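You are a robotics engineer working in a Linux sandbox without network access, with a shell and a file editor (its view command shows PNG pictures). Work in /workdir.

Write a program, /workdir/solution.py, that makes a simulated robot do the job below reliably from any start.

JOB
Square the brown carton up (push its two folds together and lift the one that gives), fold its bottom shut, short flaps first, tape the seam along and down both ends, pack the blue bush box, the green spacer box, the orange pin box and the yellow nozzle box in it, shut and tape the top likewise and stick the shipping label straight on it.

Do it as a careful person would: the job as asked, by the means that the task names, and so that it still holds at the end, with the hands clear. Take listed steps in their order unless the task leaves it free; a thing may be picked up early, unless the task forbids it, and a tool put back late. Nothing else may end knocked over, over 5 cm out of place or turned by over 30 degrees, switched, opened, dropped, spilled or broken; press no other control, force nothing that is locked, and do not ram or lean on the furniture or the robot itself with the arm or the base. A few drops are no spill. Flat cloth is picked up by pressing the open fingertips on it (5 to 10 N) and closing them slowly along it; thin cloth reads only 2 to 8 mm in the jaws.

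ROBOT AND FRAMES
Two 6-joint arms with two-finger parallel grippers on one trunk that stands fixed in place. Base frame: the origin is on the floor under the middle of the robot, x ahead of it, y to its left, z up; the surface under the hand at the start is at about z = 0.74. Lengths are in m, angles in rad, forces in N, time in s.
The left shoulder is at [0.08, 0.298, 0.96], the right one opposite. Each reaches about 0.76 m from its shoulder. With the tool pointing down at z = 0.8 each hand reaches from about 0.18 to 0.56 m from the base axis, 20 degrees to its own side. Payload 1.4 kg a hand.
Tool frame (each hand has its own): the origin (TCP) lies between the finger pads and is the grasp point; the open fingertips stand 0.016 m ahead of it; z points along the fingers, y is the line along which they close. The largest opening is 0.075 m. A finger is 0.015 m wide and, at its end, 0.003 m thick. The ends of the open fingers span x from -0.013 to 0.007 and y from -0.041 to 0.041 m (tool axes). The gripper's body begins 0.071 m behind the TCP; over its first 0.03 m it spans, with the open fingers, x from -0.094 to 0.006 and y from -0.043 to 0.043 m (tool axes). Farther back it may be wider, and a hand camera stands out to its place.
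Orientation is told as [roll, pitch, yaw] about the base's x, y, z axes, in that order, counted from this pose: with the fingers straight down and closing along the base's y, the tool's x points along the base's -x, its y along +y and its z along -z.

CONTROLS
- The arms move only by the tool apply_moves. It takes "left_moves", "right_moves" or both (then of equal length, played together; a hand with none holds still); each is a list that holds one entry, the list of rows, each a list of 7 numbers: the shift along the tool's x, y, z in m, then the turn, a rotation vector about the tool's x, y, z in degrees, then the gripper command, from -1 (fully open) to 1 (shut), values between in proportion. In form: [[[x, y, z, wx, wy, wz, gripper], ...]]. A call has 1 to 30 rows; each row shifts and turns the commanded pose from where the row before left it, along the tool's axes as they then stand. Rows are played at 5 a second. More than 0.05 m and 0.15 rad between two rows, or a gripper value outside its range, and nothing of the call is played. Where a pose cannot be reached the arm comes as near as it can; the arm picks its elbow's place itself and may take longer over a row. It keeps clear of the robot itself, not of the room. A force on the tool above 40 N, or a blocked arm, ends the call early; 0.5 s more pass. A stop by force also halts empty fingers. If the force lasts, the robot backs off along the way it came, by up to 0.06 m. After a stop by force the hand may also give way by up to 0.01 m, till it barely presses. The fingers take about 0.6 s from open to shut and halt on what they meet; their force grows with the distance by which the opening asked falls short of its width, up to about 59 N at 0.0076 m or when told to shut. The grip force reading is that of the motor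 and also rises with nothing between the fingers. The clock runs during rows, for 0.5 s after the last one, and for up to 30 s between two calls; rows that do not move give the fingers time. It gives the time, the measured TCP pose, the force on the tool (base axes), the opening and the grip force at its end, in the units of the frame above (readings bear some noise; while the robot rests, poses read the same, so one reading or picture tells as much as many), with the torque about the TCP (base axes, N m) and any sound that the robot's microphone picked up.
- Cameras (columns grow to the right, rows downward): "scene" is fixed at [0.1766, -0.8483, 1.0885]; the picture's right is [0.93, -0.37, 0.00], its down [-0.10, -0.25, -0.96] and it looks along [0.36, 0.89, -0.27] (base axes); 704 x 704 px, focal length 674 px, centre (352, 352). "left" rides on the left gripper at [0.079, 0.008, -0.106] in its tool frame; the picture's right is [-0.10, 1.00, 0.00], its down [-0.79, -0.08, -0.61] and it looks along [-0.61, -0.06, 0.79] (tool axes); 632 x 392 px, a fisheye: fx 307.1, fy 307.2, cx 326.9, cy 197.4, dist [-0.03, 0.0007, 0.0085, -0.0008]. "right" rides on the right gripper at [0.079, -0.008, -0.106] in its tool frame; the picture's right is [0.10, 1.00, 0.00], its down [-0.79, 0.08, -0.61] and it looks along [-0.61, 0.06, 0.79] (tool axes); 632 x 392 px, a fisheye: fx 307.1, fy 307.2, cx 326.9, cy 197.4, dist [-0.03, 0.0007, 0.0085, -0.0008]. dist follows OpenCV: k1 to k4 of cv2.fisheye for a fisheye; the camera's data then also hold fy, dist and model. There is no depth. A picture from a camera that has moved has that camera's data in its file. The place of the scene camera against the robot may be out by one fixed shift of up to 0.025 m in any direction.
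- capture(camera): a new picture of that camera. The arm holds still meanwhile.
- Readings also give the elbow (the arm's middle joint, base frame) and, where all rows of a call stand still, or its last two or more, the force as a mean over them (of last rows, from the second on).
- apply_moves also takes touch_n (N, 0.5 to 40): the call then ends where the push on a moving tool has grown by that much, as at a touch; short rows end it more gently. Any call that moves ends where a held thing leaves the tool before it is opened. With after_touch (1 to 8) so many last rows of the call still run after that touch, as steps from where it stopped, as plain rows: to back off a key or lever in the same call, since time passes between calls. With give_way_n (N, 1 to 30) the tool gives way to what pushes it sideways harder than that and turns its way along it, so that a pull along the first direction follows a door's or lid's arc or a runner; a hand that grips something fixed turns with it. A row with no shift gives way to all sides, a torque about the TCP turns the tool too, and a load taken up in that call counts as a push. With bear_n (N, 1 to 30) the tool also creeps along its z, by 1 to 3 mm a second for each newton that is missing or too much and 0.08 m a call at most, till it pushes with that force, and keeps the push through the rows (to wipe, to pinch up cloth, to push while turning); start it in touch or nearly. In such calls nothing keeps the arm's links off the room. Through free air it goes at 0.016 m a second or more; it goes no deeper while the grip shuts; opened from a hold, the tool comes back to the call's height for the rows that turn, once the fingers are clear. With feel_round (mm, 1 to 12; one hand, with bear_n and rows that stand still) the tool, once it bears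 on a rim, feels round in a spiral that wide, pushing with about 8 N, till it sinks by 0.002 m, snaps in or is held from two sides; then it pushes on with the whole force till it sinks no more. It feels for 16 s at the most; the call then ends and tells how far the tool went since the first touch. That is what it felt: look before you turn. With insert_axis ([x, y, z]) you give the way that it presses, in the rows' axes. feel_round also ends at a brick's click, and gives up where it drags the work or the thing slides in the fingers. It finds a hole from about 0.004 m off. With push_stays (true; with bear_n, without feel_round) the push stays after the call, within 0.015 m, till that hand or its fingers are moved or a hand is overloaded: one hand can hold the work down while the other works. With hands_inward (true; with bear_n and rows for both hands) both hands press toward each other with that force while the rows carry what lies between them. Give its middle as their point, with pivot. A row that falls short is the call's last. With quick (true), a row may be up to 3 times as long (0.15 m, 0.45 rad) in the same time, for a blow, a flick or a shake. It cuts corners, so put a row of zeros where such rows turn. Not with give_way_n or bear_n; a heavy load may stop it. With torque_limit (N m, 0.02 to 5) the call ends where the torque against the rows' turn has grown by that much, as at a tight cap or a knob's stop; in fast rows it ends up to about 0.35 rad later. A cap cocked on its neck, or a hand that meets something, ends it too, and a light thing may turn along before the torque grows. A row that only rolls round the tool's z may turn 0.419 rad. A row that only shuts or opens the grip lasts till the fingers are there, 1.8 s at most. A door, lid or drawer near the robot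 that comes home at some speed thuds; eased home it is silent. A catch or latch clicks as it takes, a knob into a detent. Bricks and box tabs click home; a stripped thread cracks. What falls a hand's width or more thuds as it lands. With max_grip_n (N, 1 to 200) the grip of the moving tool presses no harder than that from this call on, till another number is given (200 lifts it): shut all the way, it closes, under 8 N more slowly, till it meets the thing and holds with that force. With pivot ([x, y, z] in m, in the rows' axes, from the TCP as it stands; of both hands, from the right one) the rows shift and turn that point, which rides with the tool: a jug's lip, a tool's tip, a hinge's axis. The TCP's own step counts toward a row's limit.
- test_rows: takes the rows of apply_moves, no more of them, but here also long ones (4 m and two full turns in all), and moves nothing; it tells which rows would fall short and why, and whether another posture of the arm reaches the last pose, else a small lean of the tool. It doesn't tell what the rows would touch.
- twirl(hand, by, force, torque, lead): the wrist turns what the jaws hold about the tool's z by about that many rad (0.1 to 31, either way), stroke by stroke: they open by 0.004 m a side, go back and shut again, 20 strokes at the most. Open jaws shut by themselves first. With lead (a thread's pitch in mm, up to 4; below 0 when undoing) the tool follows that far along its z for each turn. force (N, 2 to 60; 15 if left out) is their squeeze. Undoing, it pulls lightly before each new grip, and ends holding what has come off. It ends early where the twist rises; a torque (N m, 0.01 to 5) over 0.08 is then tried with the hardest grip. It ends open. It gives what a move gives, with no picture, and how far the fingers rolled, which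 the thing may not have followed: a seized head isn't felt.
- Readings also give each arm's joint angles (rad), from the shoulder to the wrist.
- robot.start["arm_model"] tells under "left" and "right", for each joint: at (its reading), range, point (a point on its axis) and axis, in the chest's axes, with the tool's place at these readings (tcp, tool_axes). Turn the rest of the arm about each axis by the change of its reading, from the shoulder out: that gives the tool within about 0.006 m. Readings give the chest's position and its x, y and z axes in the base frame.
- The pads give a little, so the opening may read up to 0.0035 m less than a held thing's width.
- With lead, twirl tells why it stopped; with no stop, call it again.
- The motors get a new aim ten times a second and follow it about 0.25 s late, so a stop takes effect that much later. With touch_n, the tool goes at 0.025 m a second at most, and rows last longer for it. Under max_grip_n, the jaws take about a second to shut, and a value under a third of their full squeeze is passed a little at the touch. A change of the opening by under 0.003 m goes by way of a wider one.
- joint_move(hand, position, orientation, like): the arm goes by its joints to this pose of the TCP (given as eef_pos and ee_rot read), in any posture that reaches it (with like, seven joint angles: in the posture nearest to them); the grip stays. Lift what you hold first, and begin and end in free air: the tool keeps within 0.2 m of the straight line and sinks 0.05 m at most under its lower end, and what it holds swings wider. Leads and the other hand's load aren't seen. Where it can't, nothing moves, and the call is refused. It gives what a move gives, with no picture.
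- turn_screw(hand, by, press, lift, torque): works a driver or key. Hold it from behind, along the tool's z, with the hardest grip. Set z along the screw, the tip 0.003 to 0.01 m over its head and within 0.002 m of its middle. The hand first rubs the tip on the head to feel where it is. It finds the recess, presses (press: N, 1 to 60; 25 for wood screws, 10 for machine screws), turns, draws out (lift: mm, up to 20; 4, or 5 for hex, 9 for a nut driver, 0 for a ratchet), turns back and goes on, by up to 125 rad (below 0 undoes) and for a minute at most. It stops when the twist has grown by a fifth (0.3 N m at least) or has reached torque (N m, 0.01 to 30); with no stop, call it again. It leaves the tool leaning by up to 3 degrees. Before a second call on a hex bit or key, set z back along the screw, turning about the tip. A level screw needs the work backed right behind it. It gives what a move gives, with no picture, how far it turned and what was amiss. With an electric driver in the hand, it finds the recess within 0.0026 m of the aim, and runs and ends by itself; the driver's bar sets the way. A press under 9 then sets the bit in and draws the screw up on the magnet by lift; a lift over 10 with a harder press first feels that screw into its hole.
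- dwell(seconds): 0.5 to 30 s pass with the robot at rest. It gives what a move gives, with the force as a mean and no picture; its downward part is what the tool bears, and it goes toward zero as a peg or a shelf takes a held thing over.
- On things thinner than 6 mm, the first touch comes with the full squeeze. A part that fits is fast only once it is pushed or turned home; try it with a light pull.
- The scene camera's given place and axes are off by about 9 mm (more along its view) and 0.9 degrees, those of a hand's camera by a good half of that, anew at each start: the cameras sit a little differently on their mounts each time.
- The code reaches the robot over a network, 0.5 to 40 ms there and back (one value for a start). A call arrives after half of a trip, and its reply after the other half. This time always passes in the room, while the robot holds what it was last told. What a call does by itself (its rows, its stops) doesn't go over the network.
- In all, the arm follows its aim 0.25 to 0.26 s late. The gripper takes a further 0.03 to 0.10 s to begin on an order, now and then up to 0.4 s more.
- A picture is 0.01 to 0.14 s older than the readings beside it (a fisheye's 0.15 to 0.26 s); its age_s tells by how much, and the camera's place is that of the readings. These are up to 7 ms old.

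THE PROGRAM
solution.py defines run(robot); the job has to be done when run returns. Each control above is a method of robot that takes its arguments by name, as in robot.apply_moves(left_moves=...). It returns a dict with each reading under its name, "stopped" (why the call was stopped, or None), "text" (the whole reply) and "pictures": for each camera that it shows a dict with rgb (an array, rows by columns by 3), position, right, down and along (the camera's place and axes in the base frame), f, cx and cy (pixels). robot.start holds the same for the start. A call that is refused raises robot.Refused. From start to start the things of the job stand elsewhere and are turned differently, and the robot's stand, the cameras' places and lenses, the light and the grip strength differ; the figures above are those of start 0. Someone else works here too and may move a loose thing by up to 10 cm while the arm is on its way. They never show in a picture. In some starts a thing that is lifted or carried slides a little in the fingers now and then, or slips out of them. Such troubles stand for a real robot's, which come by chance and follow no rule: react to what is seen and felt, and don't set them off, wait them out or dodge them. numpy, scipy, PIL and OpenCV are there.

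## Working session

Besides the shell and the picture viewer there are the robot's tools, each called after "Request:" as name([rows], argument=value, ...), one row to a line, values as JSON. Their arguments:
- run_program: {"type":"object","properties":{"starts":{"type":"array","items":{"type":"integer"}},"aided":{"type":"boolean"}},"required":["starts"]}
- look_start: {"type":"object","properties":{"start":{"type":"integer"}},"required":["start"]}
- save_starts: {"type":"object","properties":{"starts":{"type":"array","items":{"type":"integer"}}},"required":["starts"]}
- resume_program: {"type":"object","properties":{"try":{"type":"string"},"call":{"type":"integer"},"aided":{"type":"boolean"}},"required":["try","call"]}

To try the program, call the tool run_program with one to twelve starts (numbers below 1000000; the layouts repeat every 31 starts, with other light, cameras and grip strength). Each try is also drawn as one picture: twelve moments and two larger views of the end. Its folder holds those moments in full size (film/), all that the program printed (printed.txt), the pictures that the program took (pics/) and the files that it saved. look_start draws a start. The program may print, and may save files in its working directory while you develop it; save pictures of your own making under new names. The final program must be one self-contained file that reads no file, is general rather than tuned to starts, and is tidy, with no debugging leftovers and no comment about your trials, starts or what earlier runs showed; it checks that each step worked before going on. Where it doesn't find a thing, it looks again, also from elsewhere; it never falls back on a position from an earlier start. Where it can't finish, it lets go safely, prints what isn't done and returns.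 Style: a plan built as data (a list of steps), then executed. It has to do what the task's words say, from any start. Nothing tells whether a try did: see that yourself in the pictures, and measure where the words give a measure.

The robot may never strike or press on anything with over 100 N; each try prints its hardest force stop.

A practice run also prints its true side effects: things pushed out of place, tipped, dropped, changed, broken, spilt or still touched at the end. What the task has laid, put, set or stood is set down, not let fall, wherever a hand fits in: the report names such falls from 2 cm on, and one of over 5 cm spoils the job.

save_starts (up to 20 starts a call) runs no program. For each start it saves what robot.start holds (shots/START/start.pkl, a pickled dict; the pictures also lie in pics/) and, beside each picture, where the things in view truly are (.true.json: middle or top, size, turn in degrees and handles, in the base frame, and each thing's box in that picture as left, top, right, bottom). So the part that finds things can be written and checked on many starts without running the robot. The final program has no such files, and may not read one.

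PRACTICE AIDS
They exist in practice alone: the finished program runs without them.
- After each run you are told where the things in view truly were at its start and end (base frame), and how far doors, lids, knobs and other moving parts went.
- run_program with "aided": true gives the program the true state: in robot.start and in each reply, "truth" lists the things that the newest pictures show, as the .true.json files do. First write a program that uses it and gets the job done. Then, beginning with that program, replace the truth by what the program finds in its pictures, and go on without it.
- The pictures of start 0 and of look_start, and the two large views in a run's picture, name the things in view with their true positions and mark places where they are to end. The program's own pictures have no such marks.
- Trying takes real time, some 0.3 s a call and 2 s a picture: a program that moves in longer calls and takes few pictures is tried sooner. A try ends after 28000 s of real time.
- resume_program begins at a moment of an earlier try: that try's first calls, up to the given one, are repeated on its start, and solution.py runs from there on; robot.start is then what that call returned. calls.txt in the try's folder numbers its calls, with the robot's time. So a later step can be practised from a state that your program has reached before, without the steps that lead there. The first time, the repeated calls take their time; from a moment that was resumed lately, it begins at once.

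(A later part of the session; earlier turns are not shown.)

```bash
cd /workdir && cat src/i_carton.py src/e_poses.py
```

```text
OPEN, SHUT = (0, 0, 0, 0), (90, 90, 90, 90)
SPRING_BACK = 50
SPRUNG = (*product((0, SPRING_BACK), (0,), repeat=2), (75, SPRING_BACK) * 2)
# The hand's lean and the fingertip's spot on the flat carton. The pads grip it up to about 35 degrees of lean.
SLIDING_STYLES = tuple(product((10, 20, 28, 34, 40), ((-0.02, 0.12), (-0.03, 0.17), (-0.09, 0.17))))
# How the carton rests: its turn, the height of its middle and the angles of its two sets of flaps.
ON_ITS_SIDE = (np.column_stack([EY, -EZ, -EX]), HALF_SHORT - 0.001, OPEN, OPEN)
CROSSWISE = (turn(EZ, -90), HALF_TUBE, OPEN, OPEN)
BOTTOM_UP = (np.eye(3), HALF_TUBE, SHUT, OPEN)
ON_ITS_END = (turn(EY, 90), HALF_LONG, SHUT, OPEN)
UPRIGHT = (np.eye(3), HALF_SHUT, OPEN, SHUT)


def first_good(rated, enough):
    """Of (rating, choice) pairs the first that is rated well enough, else the best."""
    best = (-np.inf, None)
    for pair in rated:
        best = pair if pair[0] > best[0] else best
        if best[0] >= enough:
            break
    return best


def best_of(hand, choices, track, obstacles=(), gap=0.0, enough=0.03):
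    """The margin and the first choice whose track leaves the hand enough of it, else the one that leaves most."""
    best = (-np.inf, None)
    for choice in choices:
        room, poses = np.inf, track(choice)
        for pose in poses[-1:] + poses[:-1]:
            room = min(room, margin(hand, pose, gap, obstacles))
            if room <= best[0]:
                break
        else:
            best = (room, choice)
        if best[0] >= enough:
            break
    return best


def look_round(job, target, step_back, free=HANDS):
    """Pictures from all cameras, after the free hands have stepped back so many times."""
    for h in free * (step_back > 0):
        job.go_and_see(h, target, 0.36, elsewhere=step_back > 1)
    return job.sight.look(*HANDS, "scene")


def fit_half_open(job, views):
    near = job.bench.flat
    shapes = [flat_shape((*(near @ (y * EY))[:2], near.yaw), wall, 15) for wall in (10, 25, 45, 70) for y in (-0.05, 0, 0.05)]
    for shape in shapes:
        job.sight.fit(views, [shape], (40, 20, 10, 5, 3))
    return max(shapes, key=lambda shape: shape.agreement)


def find_flat(job):
    """Find the carton that lies flat, or has sunk back from half open."""
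    bench = job.bench
    for step_back in range(3):
        views = look_round(job, bench.flat.p, step_back)
        shape = job.spot("flat", views, None if step_back else bench.flat)
        if not shape or shape.agreement < 0.7:
            shape = max(filter(None, (shape, fit_half_open(job, views))), key=lambda shape: shape.agreement)
        job.sight.fit(views, [shape], (5, 3))
        if shape.agreement > 0.55 and np.all(shape.doubt[:3] < (0.003, 0.003, 1)):
            bench.flat, bench.wall, bench.carton = shape.place, shape.values[3] * (shape.values[3] > 4), block_round(shape)
            return job.sight.heed(views)
    raise Failed("the flat carton is not to be seen")


def fit_carton(job, views, guess, *form, **spreads):
    """The carton's shape in the views; tries further guesses where the first one does not fit."""
    shifts = [(r * cos(a), r * sin(a), 0) for r in (0.045, 0.09) for a in range(0, 360, 60)]
    best = None
    for change in [(0, 0, 0), (0, 0, 20), (0, 0, -20)] + shifts:
        shape = carton_shape(vec(*guess.p[:2], guess.yaw) + change, *form, **spreads)
        job.sight.fit(views, [shape], (40, 20, 10, 5, 3))
        if best is None or shape.agreement > best.agreement:
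            best = shape
        if best.agreement > 0.7:
            break
    return best


def locate_carton(job, target, fit, step_back=0, free=HANDS, views=None):
    """The shape that `fit` finds in pictures of the target; None where it never fits well."""
    for step_back in range(step_back, 3):
        if step_back or not views:
            views = look_round(job, target, step_back, free)
        shape = fit(views)
        if shape.agreement > 0.5 and np.all(shape.doubt[:3] < (0.003, 0.003, 1.5)):
            job.bench.carton = block_round(shape)
            return shape
    return None


def find_carton(job, *guesses, **looking):
    """Find the standing carton and the angles of its upper flaps, which are expected as last seen or as in one of the guesses."""
    bench = job.bench
    lower, height = (SHUT, HALF_SHUT) if bench.bottom_down else (OPEN, HALF_TUBE)

    def with_flaps(views, angles):
        spread = 5 if angles is SHUT else np.where(np.abs(angles) < 12, 5, 20)
        return fit_carton(job, views, bench.standing, np.eye(3), height, angles, lower, bench.shear, 8.0, spread)

    def fit(views):
        shapes = (with_flaps(views, angles) for angles in guesses or [bench.flaps])
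        return first_good(((shape.agreement, shape) for shape in shapes), 0.65 if SHUT in guesses else 1)[1]

    shape = locate_carton(job, vec(*bench.standing.p[:2], TABLE + height + 0.02), fit, **looking)
    if not shape:
        raise Failed("the carton does not stand as it should")
    bench.standing, bench.shear, bench.flaps = shape.place.moved((height + HINGE) * EZ), shape.values[3], shape.values[4:8]


def find_resting(job, guess, form, **looking):
    shear = {"shear_spread": 20} if form[2] is OPEN else {}
    return locate_carton(job, vec(*guess.p[:2], TABLE + form[1] + 0.02), lambda views: fit_carton(job, views, guess, *form, **shear),
                         **looking)


def slide_flat(job):
    """With a fingertip of each hand on it, slide the flat carton to where both can reach its folds."""
    arms, bench = job.arms, job.bench
    goal = flat_of(bench.squaring)

    def on_flat(hand, place, style, z=0.01):
        lean, (x, y) = style
        return place @ fingertip(vec(x, y * SIDE[hand], z), hanging(bearing(hand, goal.p) - goal.toward(bench.flat, 0.5).yaw, lean))

    for _ in range(5):
        start = bench.flat
        if bench.wall or np.all(np.less(start.apart(goal), (0.02, 0.09))):
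            return
        styles = {h: best_of(h, SLIDING_STYLES, lambda style: [on_flat(h, p, style, z) for p, z in ((start, 0.05), (goal, 0.01))],
                             bench.fixtures(), enough=0.015)[1] for h in HANDS}
        job.travel_both({h: on_flat(h, start, styles[h], 0.07) for h in HANDS}, 0.0)
        find_flat(job)
        if start.apart(bench.flat)[0] < 0.02:
            way = [bench.flat.toward(goal, share) for share in np.linspace(0, 1, 6)]
            arms.play([{h: on_flat(h, way[0], styles[h]) for h in HANDS}]
                      + [{h: loaded(h, on_flat(h, place, styles[h], 0.007), -4 * EZ) for h in HANDS} for place in way[:1] + way]
                      + [{h: on_flat(h, goal, styles[h], z) for h in HANDS} for z in (0.01, 0.09)], speed=0.09)
            bench.flat = goal
            find_flat(job)
    raise Failed("the flat carton does not slide to its place")


def squeezing(tube, angle, force, off=-0.004, up=0.0, **pace):
    """The leg in which both hands push the folds together with the walls at `angle`.

    The left one also bears down, so that it does not slide up the rising wall."""
    pushes = {"left": -force * vec(0, 1, np.interp(angle, (7, 14, 32, 43, 55), (0.15, 0.45, 0.65, 0.6, 0))),
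              "right": force * turn(EX, -0.42 * angle) @ EY}
    leg = {h: loaded(h, cradle(h, tube, angle, off, up), tube.R @ pushes[h]) for h in HANDS}
    return {**leg, **{h + "_gap": cradle_gap(h, angle) for h in HANDS}, **pace}


def pop_open(job, force):
    """Push the folds together and lift the one that gives; tells whether it has given."""
    arms, wall = job.arms, job.bench.wall
    leg = partial(squeezing, tube_of(job.bench.flat))
    stages = ((4, 11, -0.004, 2), (7, force, -0.004, 3), (14, force - 1, -0.004, 3), (22, force - 3, -0.004, 3),
              (32, force - 6, -0.002, 4), (43, 9, 0, 1), (55, 6, 0, 1))
    stopped = arms.play([{**leg(wall, 0, 0.007, -0.004), "left_gap": WIDE_CRADLE, "right_gap": WIDE_CRADLE},
                         leg(wall, 0, up=-0.004, rows=4), leg(wall, 6, up=-0.003, rows=2)]
                        + [leg(angle, push, off, rows=rows) for angle, push, off, rows in stages if angle > wall], speed=0.08)
    span = np.linalg.norm(arms.pose("left") @ TIP - arms.pose("right") @ (TIP - arms.width("right") / 2 * EY))
    return not stopped and span < 0.385 and sum(arms.lag(h, arms.aim(h)) for h in HANDS) > 0.014


def raise_walls(job, tube):
    """Bring the walls upright, and the carton along to where the left hand has room to clamp it; returns that place."""
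    def room(place):
        middle = place.moved(0.11 * EZ)
        return best_of("left", (30, 45, 60), lambda pitch: [clamp("left", middle, HALF_LONG + 0.025, pitch, 62)], obstacles)[0]

    arms, obstacles = job.arms, job.bench.obstacles("carton")
    places = [tube @ Pose(-shift * EY) for shift in np.linspace(0, 0.06, 5)]
    goal = first_good(((room(place), place) for place in places), 0.012)[1]
    for stage in ((60, 6, 0.002), (70, 5, 0.002), (80, 4, 0.002), (88, 2, 0.002)):
        # The left fingertip may have ridden up the wall, where it would jam if it were forced down.
        ridden = (arms.pose("left") @ TIP)[2] - TABLE - 0.004
        if arms.play([{**squeezing(tube, *stage), "left": squeezing(tube, *stage, ridden)["left"]}], speed=0.06):
            return None
    along = [{"left": cradle("left", tube, 90, 0.006, 0.03)},
             {"left": cradle("left", goal, 90, -0.012, 0.03), "right": cradle("right", goal, 88, 0.002)}]
    away = [{"left": cradle("left", goal, 90, off, up)} for off, up in ((0.006, 0.035), (0.012, 0.06), (0.05, 0.14))]
    if arms.play(along + away, speed=0.1):
        return None
    job.bench.flat, job.bench.carton = flat_of(goal), Block(goal, (-HALF_TUBE, HALF_TUBE, -HALF_LONG, HALF_LONG, 0, 2 * HALF_SHORT))
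    return goal


def lay_flat(job):
    """Let the walls down again and take the hands off."""
    leg = partial(squeezing, tube_of(job.bench.flat))
    job.arms.play([leg(32, 0, 0.004), leg(14, 0, 0), leg(0, 0, 0.004, 0.003)], speed=0.08)
    job.arms.play([{h: job.arms.pose(h).moved(0.07 * EZ) for h in HANDS}], speed=0.08)


def fold_past_square(job, tube):
    """Fold the opened carton well past square, so that it springs back no further than that; returns its shape."""
    job.travel("left", resting("left"))
    over = [{"right": loaded("right", cradle("right", tube, angle), -3 * EZ)} for angle in (100, 112, 124, 132, 140)]
    back = [{"right": cradle("right", tube, *way)} for way in ((125,), (110,), (95,), (82, 0.008, 0.01), (72, 0.02, 0.06))]
    job.arms.play(over + [{**over[-1], "rows": 20}] + back, speed=0.1)
    return find_resting(job, tube, ON_ITS_SIDE, step_back=1)


def square_again(job, shape):
    """Fold the lying carton past square once more."""
    angle = 90 - shape.values[3]
    tube = shape.place @ Pose(HALF_SHORT * cos(angle) * EY)
    job.travel("right", cradle("right", tube, angle, 0.02, 0.05), cradle_gap("right", angle))
    job.arms.go("right", cradle("right", tube, angle, 0.004), *(cradle("right", tube, a) for a in np.linspace(angle, 90, 3)), speed=0.08)
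    return fold_past_square(job, tube)


def square_up(job):
    bench = job.bench
    for force in (18, 18, 20, 23, 26, 20):
        slide_flat(job)
        job.travel_both({h: cradle(h, tube_of(bench.flat), bench.wall, 0.007, 0.05) for h in HANDS}, WIDE_CRADLE)
        planned = bench.flat
        find_flat(job)
        if planned.apart(bench.flat)[0] > 0.02:
            continue
        tube = pop_open(job, force) and raise_walls(job, tube_of(bench.flat))
        if not tube:
            lay_flat(job)
        elif fold_past_square(job, tube):
            bench.flat = None
            return
        find_flat(job)
    raise Failed("the carton does not open")


def rolling(shape, start, end, obstacles):
    """The margin left and the hands' poses as they close in on the carton, roll it a quarter turn and leave it."""
    corners = start.inv() @ shape.build(shape.values)
    half = HALF_LONG if np.ptp(corners[:, 1]) > HALF_LONG + HALF_SHORT else HALF_SHORT
    way = [(start, 0, 0.022), (start, 0, 0)]
    for share in np.linspace(0, 1, 7):
        place = start.toward(end, share)
        place.p[2] = TABLE + 0.018 - np.min(corners @ turn(EY, 90 * share)[2])
        way.append((place, 90 * share, 0))
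    way += [(end, 90, 0), (end, 90, 0.022)]

    def track(hand, style):
        slant, pitch, share = style
        return [clamp(hand, place, half + off, pitch - share * rolled, slant) for place, rolled, off in way]

    best = {h: best_of(h, CLAMP_STYLES[h], partial(track, h), obstacles, CLAMP_GAPS[h], 0.015) for h in HANDS}
    return min(room for room, _ in best.values()), (end, {h: track(h, best[h][1]) for h in HANDS})


def roll(arms, tracks, force):
    """Clamp the carton, closing in further by what the hands found missing, and lead them along their tracks."""
    def across(leg):
        return leg["right"] @ TIP - leg["left"] @ TIP

    def clamping(leg, deeper=0.0, **pace):
        inward = {h: SIDE[h] * unit(across(leg)) for h in HANDS}
        return {**{h: loaded(h, leg[h].moved(deeper * inward[h]), force * inward[h]) for h in HANDS}, **pace}

    free = [dict(zip(tracks, poses)) for poses in zip(*tracks.values())]
    arms.play([free[1], clamping(free[1], rows=3)], speed=0.1)
    missing = np.linalg.norm(across(free[1])) - np.linalg.norm(across({h: arms.pose(h) for h in HANDS}))
    held = partial(clamping, deeper=np.clip(missing / 2, 0, 0.008))
    if arms.play([held(free[1], rows=2), *map(held, free[2:-2]), held(free[-2], speed=0.04), *free[-2:]], speed=0.1, spin=25):
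        apart = 0.025 * unit(arms.pose("left").p - arms.pose("right").p)
        arms.play([{h: arms.pose(h).moved(SIDE[h] * apart) for h in HANDS}], speed=0.03)


def landing_places(bench, goal):
    nearest = min(0, max(bench.edge + 0.1 - goal.p[0], -0.04))
    return [goal.moved(vec(x, y, 0)).turned(EZ, yaw) for x in (0, nearest) for y in (0, -0.035, -0.07) for yaw in (0, 10, -10)]


def tip_over(job, before, after, grip, goal):
    """Roll the carton a quarter turn away, about the left hand's fingertips, and set it down near the goal.

    `grip` is where the hands clamp it, from its middle. Returns its shape."""
    bench = job.bench
    obstacles, shape = bench.obstacles("carton"), find_resting(job, bench.carton.pose, before)

    def gripped(shape):
        return shape.place @ Pose(grip + vec(0, -grip[2] * sin(shape.values[3]) * (before is ON_ITS_SIDE), before[1]))

    for attempt in range(6):
        if shape and before is ON_ITS_SIDE and shape.values[3] > 7:
            shape = square_again(job, shape)
        if not shape:
            break
        start = gripped(shape)
        ends = (place @ Pose(turn(EY, 90) @ grip + after[1] * EZ) for place in landing_places(bench, goal))
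        end, tracks = first_good((rolling(shape, start, end, obstacles) for end in ends), 0.011)[1]
        job.travel_both({h: tracks[h][0] for h in HANDS}, CLAMP_GAPS)
        shape = find_resting(job, shape.place, before)
        if shape and np.all(np.less(start.apart(gripped(shape)), (0.01, 0.05))):
            roll(job.arms, {h: [gripped(shape) @ start.inv() @ pose if i < 3 else pose for i, pose in enumerate(tracks[h])]
                            for h in HANDS}, min(8 + attempt, 11))
            place = end @ Pose(-turn(EY, 90) @ grip - after[1] * EZ)
            bench.carton = block_round(carton_shape((*place.p[:2], place.yaw), *after))
            views = look_round(job, end.p, 1)
            fits = [fit_carton(job, views, place, *form, shear_spread=20) for form in (after, before)]
            turned = fits[0].agreement > fits[1].agreement
            shape = find_resting(job, place, after if turned else before, views=views)
            if shape and turned:
                return shape
    raise Failed("the carton cannot be turned")


def stand_bottom_up(job):
    bench = job.bench
    goal = placed(bench.work.p[0] + 0.01, (bench.carton.pose.p[1] + bench.work.p[1]) / 2, -12)
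    shape = tip_over(job, ON_ITS_SIDE, CROSSWISE, 0.02 * EZ, goal)
    bench.stand(shape.place.turned(EZ, -90).moved((HALF_TUBE + HINGE) * EZ), OPEN)


def turn_over(job):
    """Roll the carton onto its far end, and on from there onto its taped bottom."""
    bench, (x, y, _) = job.bench, job.bench.work.p
    tip_over(job, BOTTOM_UP, ON_ITS_END, 0.005 * EZ, placed(x + 0.025, y, -22))
    shape = tip_over(job, ON_ITS_END, UPRIGHT, -0.025 * EX, placed(x, y, -25))
    bench.bottom_down = True
    bench.stand(shape.place.moved((HALF_SHUT + HINGE) * EZ), OPEN)


CRADLE_GAP, WIDE_CRADLE = 0.014, 0.026
CLAMP_GAPS = {"left": 0.0, "right": 0.06}
# Slant, pitch and the share of the carton's roll that the hand follows. Under about 50 degrees of slant the
# slippery finger touches in place of its pad.
CLAMP_STYLES = {"left": [(62, pitch, share) for share in (0, 0.25, 0.5, -0.25) for pitch in (30, 45, 60, 15, 75, 0)],
                "right": list(product((62, 70), (70, 80, 60, 90, 50, 100, 40, 30), (1,)))}


def cradle_gap(hand, angle):
    return CRADLE_GAP if angle < 30 else {"left": 0.002, "right": 0.032}[hand]


def cradle(hand, tube, angle=0.0, off=0.0, up=0.0):
    """The slightly open fingers round a fold of the lying carton, whose end walls stand at `angle`.

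    With the inner finger resting on the flat carton, the outer one's tip is level with the fold's hinge,
    where a push opens it best. `tube` is the middle of the wall on the table."""
    if hand == "left":
        tilt = np.interp(angle, (0, 4, 22, 45), (18, 26, 40, 32))
        tip = vec(0, LONG / 2 + 0.006 * (angle >= 30), 0.003)
    else:
        tilt, depth = np.interp(angle, (0, 4, 30), (17, 25, 38)), np.interp(angle, (22, 60, 90), (0, 0.004, 0.012))
        slope, beyond = max(angle, 90 - tilt), np.interp(angle, (22, 45), (0, BOARD))
        fold = vec(0, -LONG / 2, BOARD) + turn(EX, -max(angle, 2)) @ vec(0, -SHORT, -beyond)
        tip = fold + vec(0, depth * cos(slope) / sin(slope), -depth)
    axes = turn(EX, -SIDE[hand] * tilt) @ hanging(0, 3 + 14 * sin(min(angle, 90)) * (hand == "right"))
    return tube @ fingertip(tip + vec(0, SIDE[hand] * off, up), axes, SIDE[hand] * cradle_gap(hand, angle) / 2)


def clamp(hand, middle, half, pitch, slant):
    """The fingertips' edge on a wall `half` beside `middle`, turned by `pitch` about the line between the hands."""
    inward, ahead = -SIDE[hand] * EY, vec(sin(pitch), 0, -cos(pitch))
    axes = tool_axes(sin(slant) * inward + cos(slant) * ahead, np.cross(ahead, inward))
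    return middle @ fingertip(-half * inward - 0.007 * axes[:, 0], axes)


def watching(hand, target, place):
    """The pose at `place` from which the hand's camera sees the target clear of the fingers, and how poorly."""
    def rated(lean, tilt):
        pose = Pose(place, turn(EZ, out) @ turn(EY, -tilt) @ hanging(aside, lean))
        x, y, along = pose.inv() @ target - CAMERA
        return pose, abs(0.34 + np.arctan2(x, along)) + 0.5 * np.arctan2(y, along) ** 2 + 0.004 * tilt

    out = bearing(hand, place)
    aside = np.clip(wrap(np.degrees(np.arctan2(*(target - place)[1::-1])) - out), -88, 88)
    choices = sorted((rated(lean, tilt) for lean in range(-20, 80, 5) for tilt in (0, 15, 30, 45)), key=lambda choice: choice[1])
    return next((choice for choice in choices if joint_room(hand, choice[0]) > 0.12), (choices[0][0], np.inf))


def box_grips(size, ways):
    """For each (lean, roll, skew, shift) and either end: its cost, the pose that takes a box and how it then sits."""
    grips = []
    for (lean, roll, skew, shift), end in product(ways, (0, 180)):
        tip = vec(shift + 0.01 * sin(lean), 0, max(0.013, size[2] - 0.02) + 0.006 * sin(lean) ** 2)
        take = fingertip(tip + 0.01 * abs(sin(roll)) * EZ, turn(EZ, skew) @ turn(EX, roll) @ hanging(0, lean))
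        cost = abs(lean - 30) / 20 + (roll / 12) ** 2 + (skew / 15) ** 2 + (shift / 0.015) ** 2
        grips.append((cost, placed(0, 0, end, 0) @ take, fingertip(tip, hanging(0, lean))))
    return sorted(grips, key=lambda grip: grip[0])


PACKING_WAYS = tuple(product((22, 32, 40, 47), (0, -10, 10, -18, 18), (0, -18, 18), (0, 0.012)))
ANY_WAYS = tuple(product((-10, 5, 22, 35, 45, 52, 57), (0, -10, 10, -20, 20), (0, -20, 20), (0, 0.012, -0.014, -0.026)))


def backed_off(pose, distance):
    """The pose drawn back and up within the plane between the fingers."""
    up = unit(EZ - pose.R[:, 1] * pose.R[2, 1])
    return pose.moved(distance * unit(up - pose.R[:, 2]))
```

```bash
cd /workdir && cat src/j_flaps.py src/k_tape.py
```

```text
HOLD = (-0.098, 82)
FOLDING = (-8, 4, 16, 27, 36, 43, 46, 48, 56, 66, 77, 88, 100)
CREASING = ((-0.063, -0.018, 22), (-0.073, -0.035, 18), (-0.085, -0.048, 13), (-0.096, -0.053, 8))


def pinch(carton, along, lean, angle=0.0, side=1):
    """The fingers on the top edge of a long flap (side 1: the left one) that is folded in by `angle`."""
    pose = Pose((along, side * (HALF_SHORT - BOARD / 2), 0.076), hanging(0, lean))
    return carton @ pose.turned(EX, side * angle, (0, side * SHORT / 2, BOARD))


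def flap_contact(angle, radius):
    """How far inward of its hinge and above it a fingertip lies on the outside of a flap."""
    return radius * sin(angle) - 0.0065 * cos(angle), radius * cos(angle) + 0.004 * sin(angle)


def is_tall(carton):
    """Whether it stands on open flaps, which leaves the left hand room to lean further over the robot's stand."""
    return carton.p[2] > TABLE + HALF_TUBE


def on_near_flap(carton, angle):
    """The left hand leans so far that its pads touch; its slippery fingers would let the walls collapse sideways."""
    inward, z = flap_contact(angle, 0.061)
    return carton @ fingertip(vec(inward - LONG / 2, -0.008, z), hanging(0, np.interp(angle, (15, 55), (55 if is_tall(carton) else 40, 30))))


def on_near_wall(carton, off, z=-0.008):
    """A push right of the wall's middle brings the open carton back to square."""
    y, lean = (-0.038, 55) if is_tall(carton) else (-0.008, 31)
    return carton @ fingertip(vec(-HALF_LONG - off, y, z), hanging(0, lean))


def from_the_right(carton, point, tilt, most_lean):
    axes = [turn(EY, tilt) @ hanging(85, lean) for lean in np.arange(27, most_lean)]
    return first_in_reach("right", [carton @ fingertip(point, choice) for choice in axes], 0.2)


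def on_far_flap(carton, angle):
    """The right fingertip ends near the hinge, where the flap presses on it hard enough to keep the carton from sliding."""
    inward, z = flap_contact(angle, np.interp(angle, (0, 45, 90), (0.062, 0.066, 0.04)))
    return from_the_right(carton, vec(LONG / 2 - inward, -0.008, z), np.interp(angle, (20, 70), (0, 6)), np.interp(angle, (30, 80), (50, 36)))


def on_far_wall(carton, off, z=-0.016):
    return from_the_right(carton, vec(HALF_LONG + off, 0.004, z), 3, 50)


def on_right_flap(carton, angle):
    inward, z = flap_contact(angle, np.interp(angle, (45, 90), (0.064, 0.055)))
    return carton @ fingertip(vec(-0.02, inward - SHORT / 2, BOARD + z), turn(EX, 45) @ hanging(0, 10))


def straddle(carton, z=0.009, y=0.0, along=-0.09):
    """The open left hand astride the near end of the seam."""
    return carton @ fingertip(vec(along, y, z), hanging(0, 55 if is_tall(carton) else 35))


def take_flap(job, along, lean, side=1):
    """Pinch a long flap with the left hand."""
    arms, bench = job.arms, job.bench
    for _ in range(4):
        planned = bench.standing
        job.travel("left", pinch(planned, along, lean, 0, side).moved(0.05 * EZ), 0.045)
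        find_carton(job)
        if planned.apart(bench.standing)[0] < 0.02:
            pose = pinch(bench.standing, along, lean, bench.flaps[2 + side], side)
            arms.play([{"left": pose.moved(0.04 * EZ)}, {"left": pose}, {"left_gap": 0.0, "rows": 4}], speed=0.1)
            if 0.001 < arms.width("left") < 0.007:
                return
            arms.play([{"left_gap": 0.045, "rows": 3}, {"left": pose.moved(0.05 * EZ)}])
    raise Failed("the carton's flap cannot be pinched")


def steer(job):
    """Lead the open carton by a flap to where it is worked on."""
    arms, bench = job.arms, job.bench
    for _ in range(6):
        start = bench.standing
        goal = placed(*bench.work.p[:2], bench.work.yaw, start.p[2])
        if np.all(np.less(start.apart(goal), (0.015, 0.09))):
            return

        def track(grip):
            return [pinch(bench.standing.toward(goal, share), *grip[:2], 0, grip[2]) for share in np.linspace(0, 1, 7)]

        grips = [(along, lean, side) for side in (1, -1) for along in (-0.04, -0.075) for lean in (25, 40, 55, 10)]
        grip = best_of("left", grips, lambda g: [pose.moved(0.02 * EZ) for pose in track(g)], bench.fixtures(), enough=0.015)[1]
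        job.travel("right", resting("right"))
        take_flap(job, *grip)
        way = track(grip)
        arms.play([{"left": pose} for pose in way] + [{"left_gap": 0.045, "rows": 3}, {"left": way[-1].moved(0.05 * EZ)}],
                  speed=0.1, spin=30)
        bench.stand(goal, bench.flaps)
        find_carton(job)
    raise Failed("the carton cannot be brought to its place")


def has_folded(job, hands, angles):
    """Whether the fingertips have got in over the end walls, rather than pushed the carton away."""
    find_carton(job, angles, free=())
    tips = [job.bench.standing.inv() @ job.arms.pose(h) @ TIP for h in hands]
    return all(abs(along) < LONG / 2 - 0.02 and z < 0.02 for along, _, z in tips)


def fold_far_flap(job):
    """Fold it with the right hand while the left one backs the near wall."""
    arms, bench = job.arms, job.bench
    planned, before_wall = bench.standing, partial(on_near_wall, off=0.03, z=0.055)
    job.travel_both({"left": before_wall(planned), "right": on_far_flap(planned, -25).moved(0.05 * EZ)}, 0.0)
    find_carton(job)
    carton = bench.standing
    legs = [{"left": on_near_wall(carton, 0.025 if angle < -10 else 0.003), "right": on_far_flap(carton, angle)}
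            for angle in (-25, *FOLDING)]
    return not (planned.apart(carton)[0] > 0.02 or arms.follow(legs, speed=0.08)
                or arms.go("left", on_near_wall(carton, 0.025), before_wall(carton), speed=0.12)
                ) and has_folded(job, ["right"], (bench.flaps[0], 0, 95, 0))


def fold_near_flap(job):
    """Fold it while the right hand backs the far wall; that hand then presses the far flap down again."""
    arms, carton = job.arms, job.bench.standing
    round_the_edge = [on_far_flap(carton, 25), on_far_wall(carton, 0.025, 0.03), on_far_wall(carton, 0.025)]
    legs = [{"left": on_near_flap(carton, angle), "right": on_far_wall(carton, 0.007)} for angle in FOLDING]
    return not (arms.go("right", on_far_flap(carton, 60), *round_the_edge, speed=0.1) or arms.follow(legs, speed=0.08)
                or arms.go("right", *round_the_edge[::-1], speed=0.1)
                or arms.follow([{"right": on_far_flap(carton, angle)} for angle in FOLDING[7:]], speed=0.08)
                ) and has_folded(job, HANDS, (90, 0, 90, 0))


def crease_near_flap(job):
    """Bend it right in, so that it stays down, while the right hand holds the carton by the far one."""
    arms, carton = job.arms, job.bench.standing
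    down = [{"left": carton @ fingertip(vec(along, 0.005, z), hanging(0, lean))} for along, z, lean in CREASING]
    return not (arms.follow(down + [{**down[-1], "rows": 30}], 5.0, speed=0.08)
                or arms.play(down[::-1] + [{"left": on_near_flap(carton, 96).moved(carton.R @ vec(-0.015, 0.02, 0.11))}], speed=0.1))


def fold_right_flap(job):
    """Trap the short flaps under the left one, which frees the right hand to fold the right one."""
    arms, bench = job.arms, job.bench
    arms.go("left", pinch(bench.standing, *HOLD).moved(0.045 * EZ), gap=0.045)
    find_carton(job, (95, 0, 90, 0), free=())
    hold, push = partial(pinch, bench.standing, *HOLD), partial(on_right_flap, bench.standing)

    def is_blocked(*angles):
        return any(arms.follow([{"left": hold(angle)}], speed=0.1) or arms.width("left") > 0.0065 for angle in angles)

    return not (arms.play([{"left": hold().moved(0.04 * EZ)}, {"left": hold()}, {"left_gap": 0.0, "rows": 4}], speed=0.1)
                or is_blocked(10, 20, 28, 28)
                or arms.go("right", arms.pose("right").moved(0.115 * EZ), push(-30).moved(0.06 * EZ), push(-25), speed=0.12)
                or is_blocked(38, 48, 56)
                or arms.follow([{"left": hold(np.interp(angle, (20, 50), (56, 34))), "right": push(angle)}
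                                for angle in (0, 10, 20, 30, 45, 60, 75, 90)], speed=0.08)
                or arms.go("right", loaded("right", push(92), -10 * EZ)))


def fold_left_flap(job):
    """Fold the left flap with the open left hand, which then stays on both."""
    arms, bench, carton = job.arms, job.bench, job.bench.standing
    held, pushed = pinch(carton, *HOLD, 30), on_right_flap(carton, 90)
    contacts = [flap_contact(angle, 0.05) for angle in (10, 30, 45, 58, 68, 76, 82, 85, 86)]
    if (arms.play([{"left": held}, {"left_gap": 0.03, "rows": 2}, {"left": held.ahead(-0.04).moved(0.01 * EZ)},
                   {"left": straddle(carton, 0.125, 0.03)}, {"left_gap": OPENING, "rows": 2}], speed=0.1)
            or arms.follow([{"left": straddle(carton, BOARD + z, 0.049 - inward)} for inward, z in contacts], speed=0.1)):
        return False
    arms.bear("left", straddle(carton), -14 * EZ)
    arms.go("right", pushed, pushed.moved(carton.R @ vec(0, -0.04, 0.06)))
    return is_held_shut(job)


def is_held_shut(job):
    job.bench.stand(job.bench.standing, SHUT)
    find_carton(job, SHUT, SPRUNG[-1], step_back=1, free=("right",))
    return min(job.bench.flaps[1::2]) > 75


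def press_long_flaps(job):
    """Press down both long flaps, which have been folded before, with the open left hand."""
    arms, bench = job.arms, job.bench
    job.travel("left", straddle(bench.standing, FLAP * cos(min(bench.flaps[1::2])) + 0.04), OPENING)
    find_carton(job, free=("right",))
    heights = np.arange(0.014, FLAP * cos(min(bench.flaps[1::2])) + 0.03, 0.012)[::-1]
    if arms.follow([{"left": straddle(bench.standing, z)} for z in heights], speed=0.08):
        return False
    arms.bear("left", straddle(bench.standing), -14 * EZ)
    return is_held_shut(job)


def fold_flaps(job):
    """Fold the flaps in from however they stand, till the left hand holds them shut; begins anew where a part fails."""
    arms, bench = job.arms, job.bench
    for _ in range(8):
        parts = (press_long_flaps,)
        if min(bench.flaps[1::2]) < 30:
            parts = (fold_far_flap, fold_near_flap, crease_near_flap, fold_right_flap, fold_left_flap)
            steer(job)
        if all(part(job) for part in parts):
            return
        arms.play([{"left_gap": max(arms.gap["left"], 0.02), "rows": 2}])
        for h in HANDS:
            arms.go(h, arms.pose(h).moved((bench.standing.p[2] + 0.105 - (arms.pose(h) @ TIP)[2]) * EZ), speed=0.1)
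        find_carton(job, *SPRUNG, step_back=1)
    raise Failed("the flaps do not fold")


PLAIN_GRIPS = [Pose((along, 0, -0.008), hanging(0, lean)) for along, lean in ((0.035, 30), (0.035, 45), (0, 47), (-0.035, 47))]
TAPING_GRIP = Pose((0.04, 0, -0.008), hanging(180, -11))
GUN_WEIGHT, GUN_MIDDLE = 5.0 * EZ, vec(0.1, 0.01, 0)
GUN_GAP = 0.05
GUN_BALLS = np.vstack([chain((-0.045, 0, 0, 0.016), (0.06, 0, 0, 0.016), 5),
                       [(*(HUB + turn(EZ, a) @ vec(0.033, 0, 0)), 0.026) for a in range(0, 360, 45)],
                       *(chain((0.185, 0, z, 0.013), (*ROLLER[:2], z, 0.013), 3) for z in (-0.013, 0.013))])
ROLLER_RADIUS = 0.012
FEELING = 2.5
END, TOP = HALF_LONG + ROLLER_RADIUS, 2 * BOARD + ROLLER_RADIUS

# The roller's way: along the seam, height, the gun's tilt, and its push along the seam and upward.
UP_FAR_END = ((END + 0.03, 0.03, 10, 0, 0), (END + 0.025, -0.041, 3, 0, 0), (END + 0.008, -0.041, 3, 0, 0),
              *((END, z, 3, -5, 0) for z in (-0.041, -0.041, -0.036, -0.025, -0.014, -0.003, 0.007)),
              (END + 0.005, 0.011, 3, 0, 0), (END, TOP + 0.015, 10, 0, 0))
FAR_HALF = ((0.119, TOP + 0.012, 15, 0, 0), *((u, TOP, 15, 0, -6) for u in (0.119, 0.115, *np.linspace(0.11, 0.03, 6))))
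NEAR_HALF = tuple((u, TOP, tilt, 0, -6) for u, tilt in np.linspace((0.015, 17), (-0.115, 45), 9))
DOWN_NEAR_END = ((-0.125, TOP + 0.012, 48, 0, 0), (-END - 0.028, TOP + 0.004, 52, 0, 0), (-END - 0.028, -0.014, 55, 0, 0),
                 (-END - 0.016, -0.016, 55, 0, 0), (-END, -0.016, 55, FEELING, 0),
                 *(dab for z in (-0.016, -0.011, -0.022, -0.031, -0.04) for dab in
                   ((-END - 0.005, z, 55, 0, 0), (-END, z, 55, 5, 0))))
TEAR_OFF = ((-END - 0.02, -0.05, 50, 0, 0), (-END - 0.05, -0.01, 20, 0, 0), (-END - 0.03, 0.09, 20, 0, 0))
SEAM = ([(vec(u, 0, 2 * BOARD), EZ) for u in np.linspace(-0.11, 0.11, 12)]
        + [(vec(end * HALF_LONG, 0, z), end * EX) for end in (-1, 1) for z in (-0.008, -0.023, -0.038)])


def gun_frame(place, lift=0.0):
    return place.moved((GUN_HEIGHT + lift) * EZ)


def bearing_gun(gun, grip, push=(0, 0, 0)):
    """What to command so that the gun stands at its pose while its roller pushes."""
    return loaded("right", gun @ grip, GUN_WEIGHT + push, gun @ ROLLER, np.cross(gun.R @ (GUN_MIDDLE - ROLLER), GUN_WEIGHT))


def gun_on(carton, along, z, tilt):
    """The gun with its roller over the seam, the handle leading toward the near end by `tilt`."""
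    R = turn(EY, -tilt) @ np.column_stack([-EZ, EX, -EY])
    return carton @ Pose(vec(along, 0, z) - R @ ROLLER, R)


def holds_gun(job):
    return 0.014 < job.arms.width("right") < 0.028


def gun_reach(grip, *places):
    return min(joint_room("right", backed_off(gun_frame(place) @ grip, distance)) for place in places for distance in (0, 0.07))


def gun_rest(bench):
    """A place near the gun where it can be taken the way round that taping needs."""
    obstacles = bench.obstacles("gun", "handle", "table", "carton") + [standing_block(bench.work, 0.035)]

    def merit(place):
        reach = min(gun_reach(grip, place) for grip in (PLAIN_GRIPS[0], TAPING_GRIP))
        room = min(thing.clearance(carried(gun_frame(place), GUN_BALLS)) for thing in obstacles)
        shift, angle = bench.gun.apart(place)
        return min(reach, 0.2) + 5 * min(room, 0.03, place.p[0] - bench.edge) - 0.5 * shift - 0.03 * angle

    return max((bench.gun.moved(vec(x, y, 0)).turned(EZ, angle) for angle in range(0, 91, 10)
                for x in (0, -0.03, 0.03, -0.07, -0.12, -0.17) for y in (0, -0.04, -0.08, 0.04, 0.08)), key=merit)


def take_gun(job, grip):
    arms, bench = job.arms, job.bench
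    for _ in range(5):
        planned = bench.gun
        if grip is TAPING_GRIP and joint_room("right", gun_frame(planned) @ grip) < 0.05:
            shift_gun(job, gun_rest(bench))
            continue
        job.travel("right", backed_off(gun_frame(planned) @ grip, 0.09), GUN_GAP)
        bench.gun = job.find("gun", "right", planned)
        gun = gun_frame(bench.gun)
        if np.all(np.less(arms.aim("right").apart(backed_off(gun @ grip, 0.09)), (0.02, 0.15))):
            if not arms.go("right", backed_off(gun @ grip, 0.05), gun @ grip, speed=0.1):
                arms.play([{"right_gap": 0.0, "rows": 5}], max_grip_n=200)
            if holds_gun(job):
                arms.go("right", *(bearing_gun(gun.moved(z * EZ), grip) for z in (0, 0.012)), speed=0.08)
            if holds_gun(job):
                bench.gun_taken, bench.gun, job.loads["right"] = (bench.gun, grip), None, carried(grip.inv(), GUN_BALLS)
                bench.gun_home = bench.gun_home or bench.gun_taken[0]
                return bench.gun_taken[0]
            arms.play([{"right_gap": GUN_GAP, "rows": 3}, {"right": backed_off(gun @ grip, 0.07)}])
    raise Failed("the tape gun cannot be taken")


def lay_gun(job, place, grip):
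    """Lower the gun, which hangs over its place, and let go."""
    arms, pose = job.arms, gun_frame(place) @ grip
    arms.go("right", bearing_gun(gun_frame(place, 0.015), grip), speed=0.1)
    arms.go("right", bearing_gun(gun_frame(place), grip), pose, touch_n=12)
    arms.play([{"right_gap": GUN_GAP, "rows": 4}, {"right": backed_off(pose, 0.09)}], speed=0.1)
    job.bench.gun, job.loads["right"] = place, None


def shift_gun(job, place):
    grip = first_good(((gun_reach(grip, job.bench.gun, place), grip) for grip in PLAIN_GRIPS), 0.15)[1]
    take_gun(job, grip)
    lay_gun(job, place, grip)


def return_gun(job):
    bench = job.bench
    for _ in range(3):
        if np.all(np.less(bench.gun.apart(bench.gun_home), (0.015, 0.15))):
            return
        shift_gun(job, bench.gun_home)
        bench.gun = job.find("gun", "right", bench.gun)
    raise Failed("the tape gun does not lie in its place")


def seen_grip(job, grip):
    """How the gun truly sits in the fingers."""
    def slid(v):
        return Pose(R=turn(EY, v[2])) @ grip.inv() @ Pose((v[0], 0, v[1]))

    corners = gun_corners()
    shape = Shape(lambda v: slid(v) @ corners, GUN_PARTS, (0, 0, 0), (0.01, 0.001, 6), "right")
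    job.sight.fit(job.sight.look("left", "scene"), [shape], (30, 15, 6, 3))
    return slid(shape.values).inv() if shape.agreement > 0.4 else grip


def roll_tape(job, way, grip, allowances):
    """Lead the roller along its way. For each push, `allowances` keeps what makes up for the arm's give
    across that push and for where the card was met along it. Card that is felt early shifts the rest of the way."""
    arms, carton, early = job.arms, job.bench.standing, np.zeros(3)
    for along, z, tilt, ahead, up in way:
        gun, push = gun_on(carton, along, z, tilt).moved(early), carton.R @ vec(ahead, 0, up)
        shift = allowances.get((ahead, up), allowances[0, 0])
        trouble = arms.go("right", bearing_gun(gun.moved(shift), grip, push), speed=0.06)
        miss = gun @ ROLLER - arms.pose("right") @ grip.inv() @ ROLLER
        if not holds_gun(job) or (trouble and np.linalg.norm(miss) > 0.05):
            raise Failed("the tape gun was held up")
        inward = np.outer(push, push) / max(push @ push, 1)
        shift = (np.eye(3) - inward) @ (shift + 0.7 * miss) + inward @ (allowances[0, 0] - miss)
        allowances[ahead, up] = np.clip(shift, -0.025, 0.025)
        if ahead == FEELING and miss @ push > 0:
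            early = -inward @ miss


def lay_strip(job):
    """Tape up the far end, along the seam and down the near end, while the left hand keeps the carton down."""
    arms, carton = job.arms, job.bench.standing
    place = take_gun(job, TAPING_GRIP)
    job.travel("right", bearing_gun(gun_on(carton, *UP_FAR_END[0][:3]), TAPING_GRIP))
    grip, allowances = seen_grip(job, TAPING_GRIP), {(0, 0): np.zeros(3)}
    roll_tape(job, UP_FAR_END, grip, allowances)
    grip = seen_grip(job, grip)
    roll_tape(job, FAR_HALF, grip, allowances)
    hold = carton @ fingertip(vec(0.03, 0.055, 2 * BOARD), hanging(-45, 37))
    aside = hold.moved(carton.R @ vec(-0.04, 0.12, 0.04))
    arms.play([{"left": straddle(carton)}, {"left": straddle(carton).ahead(-0.03)},
               {"left": straddle(carton, 0.02, 0.14).ahead(-0.03), "left_gap": 0.0}, {"left": aside}], speed=0.12)
    roll_tape(job, NEAR_HALF, grip, allowances)
    arms.go("left", hold.moved(0.03 * EZ), speed=0.12)
    arms.bear("left", hold, -15 * EZ)
    roll_tape(job, DOWN_NEAR_END + TEAR_OFF, grip, allowances)
    arms.go("left", hold, hold.moved(0.03 * EZ), aside, speed=0.12)
    job.travel("right", bearing_gun(gun_frame(place, 0.05), grip))
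    lay_gun(job, place, grip)


def tape_contrast(views, carton, point, outward):
    """How many times as strongly coloured the seam is there as the card beside it; None where it is not seen."""
    row = carton @ (point + np.outer((-0.05, -0.04, 0.04, 0.05, -0.012, -0.004, 0.004, 0.012), EY))
    for view in sorted(views, key=lambda v: -unit(v.pose.p - row[0]) @ carton.R @ outward):
        pixels = view.project(row)
        clear, colour = sample(view.hidden, pixels, 1) == 0, sample(view.saturation * view.value, pixels)
        if unit(view.pose.p - row[0]) @ carton.R @ outward > 0.15 and clear[:4].sum() > 1 and clear[4:].sum() > 1:
            return np.median(colour[4:][clear[4:]]) / max(np.median(colour[:4][clear[:4]]), 0.01)
    return None


def is_taped(job):
    """Look at the seam and both ends, from further places as long as a stretch is hidden."""
    bench, views = job.bench, []
    for left, right in (((-0.17, 0.06, 0.09), (0.22, -0.15, 0.06)), ((-0.12, 0.12, 0.15), (0.14, -0.13, 0.14))):
        for h, place in zip(HANDS, (left, right)):
            target = bench.standing @ vec(-0.05 * SIDE[h], 0, 0)
            job.travel(h, watching(h, target, bench.standing @ place)[0], OPENING)
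        views += job.sight.look(*HANDS, "scene")
        find_carton(job, SHUT, SPRUNG[-1], views=views)
        contrasts = [tape_contrast(views, bench.standing, *spot) for spot in SEAM]
        if None not in contrasts:
            break
    return min(bench.flaps[1::2]) > 75 and all(contrast > 1.15 for contrast in contrasts if contrast is not None)


def tape_seam(job):
    for attempt in range(3):
        if attempt:
            fold_flaps(job)
        lay_strip(job)
        if is_taped(job):
            return
    raise Failed("the tape does not cover the seam")
```

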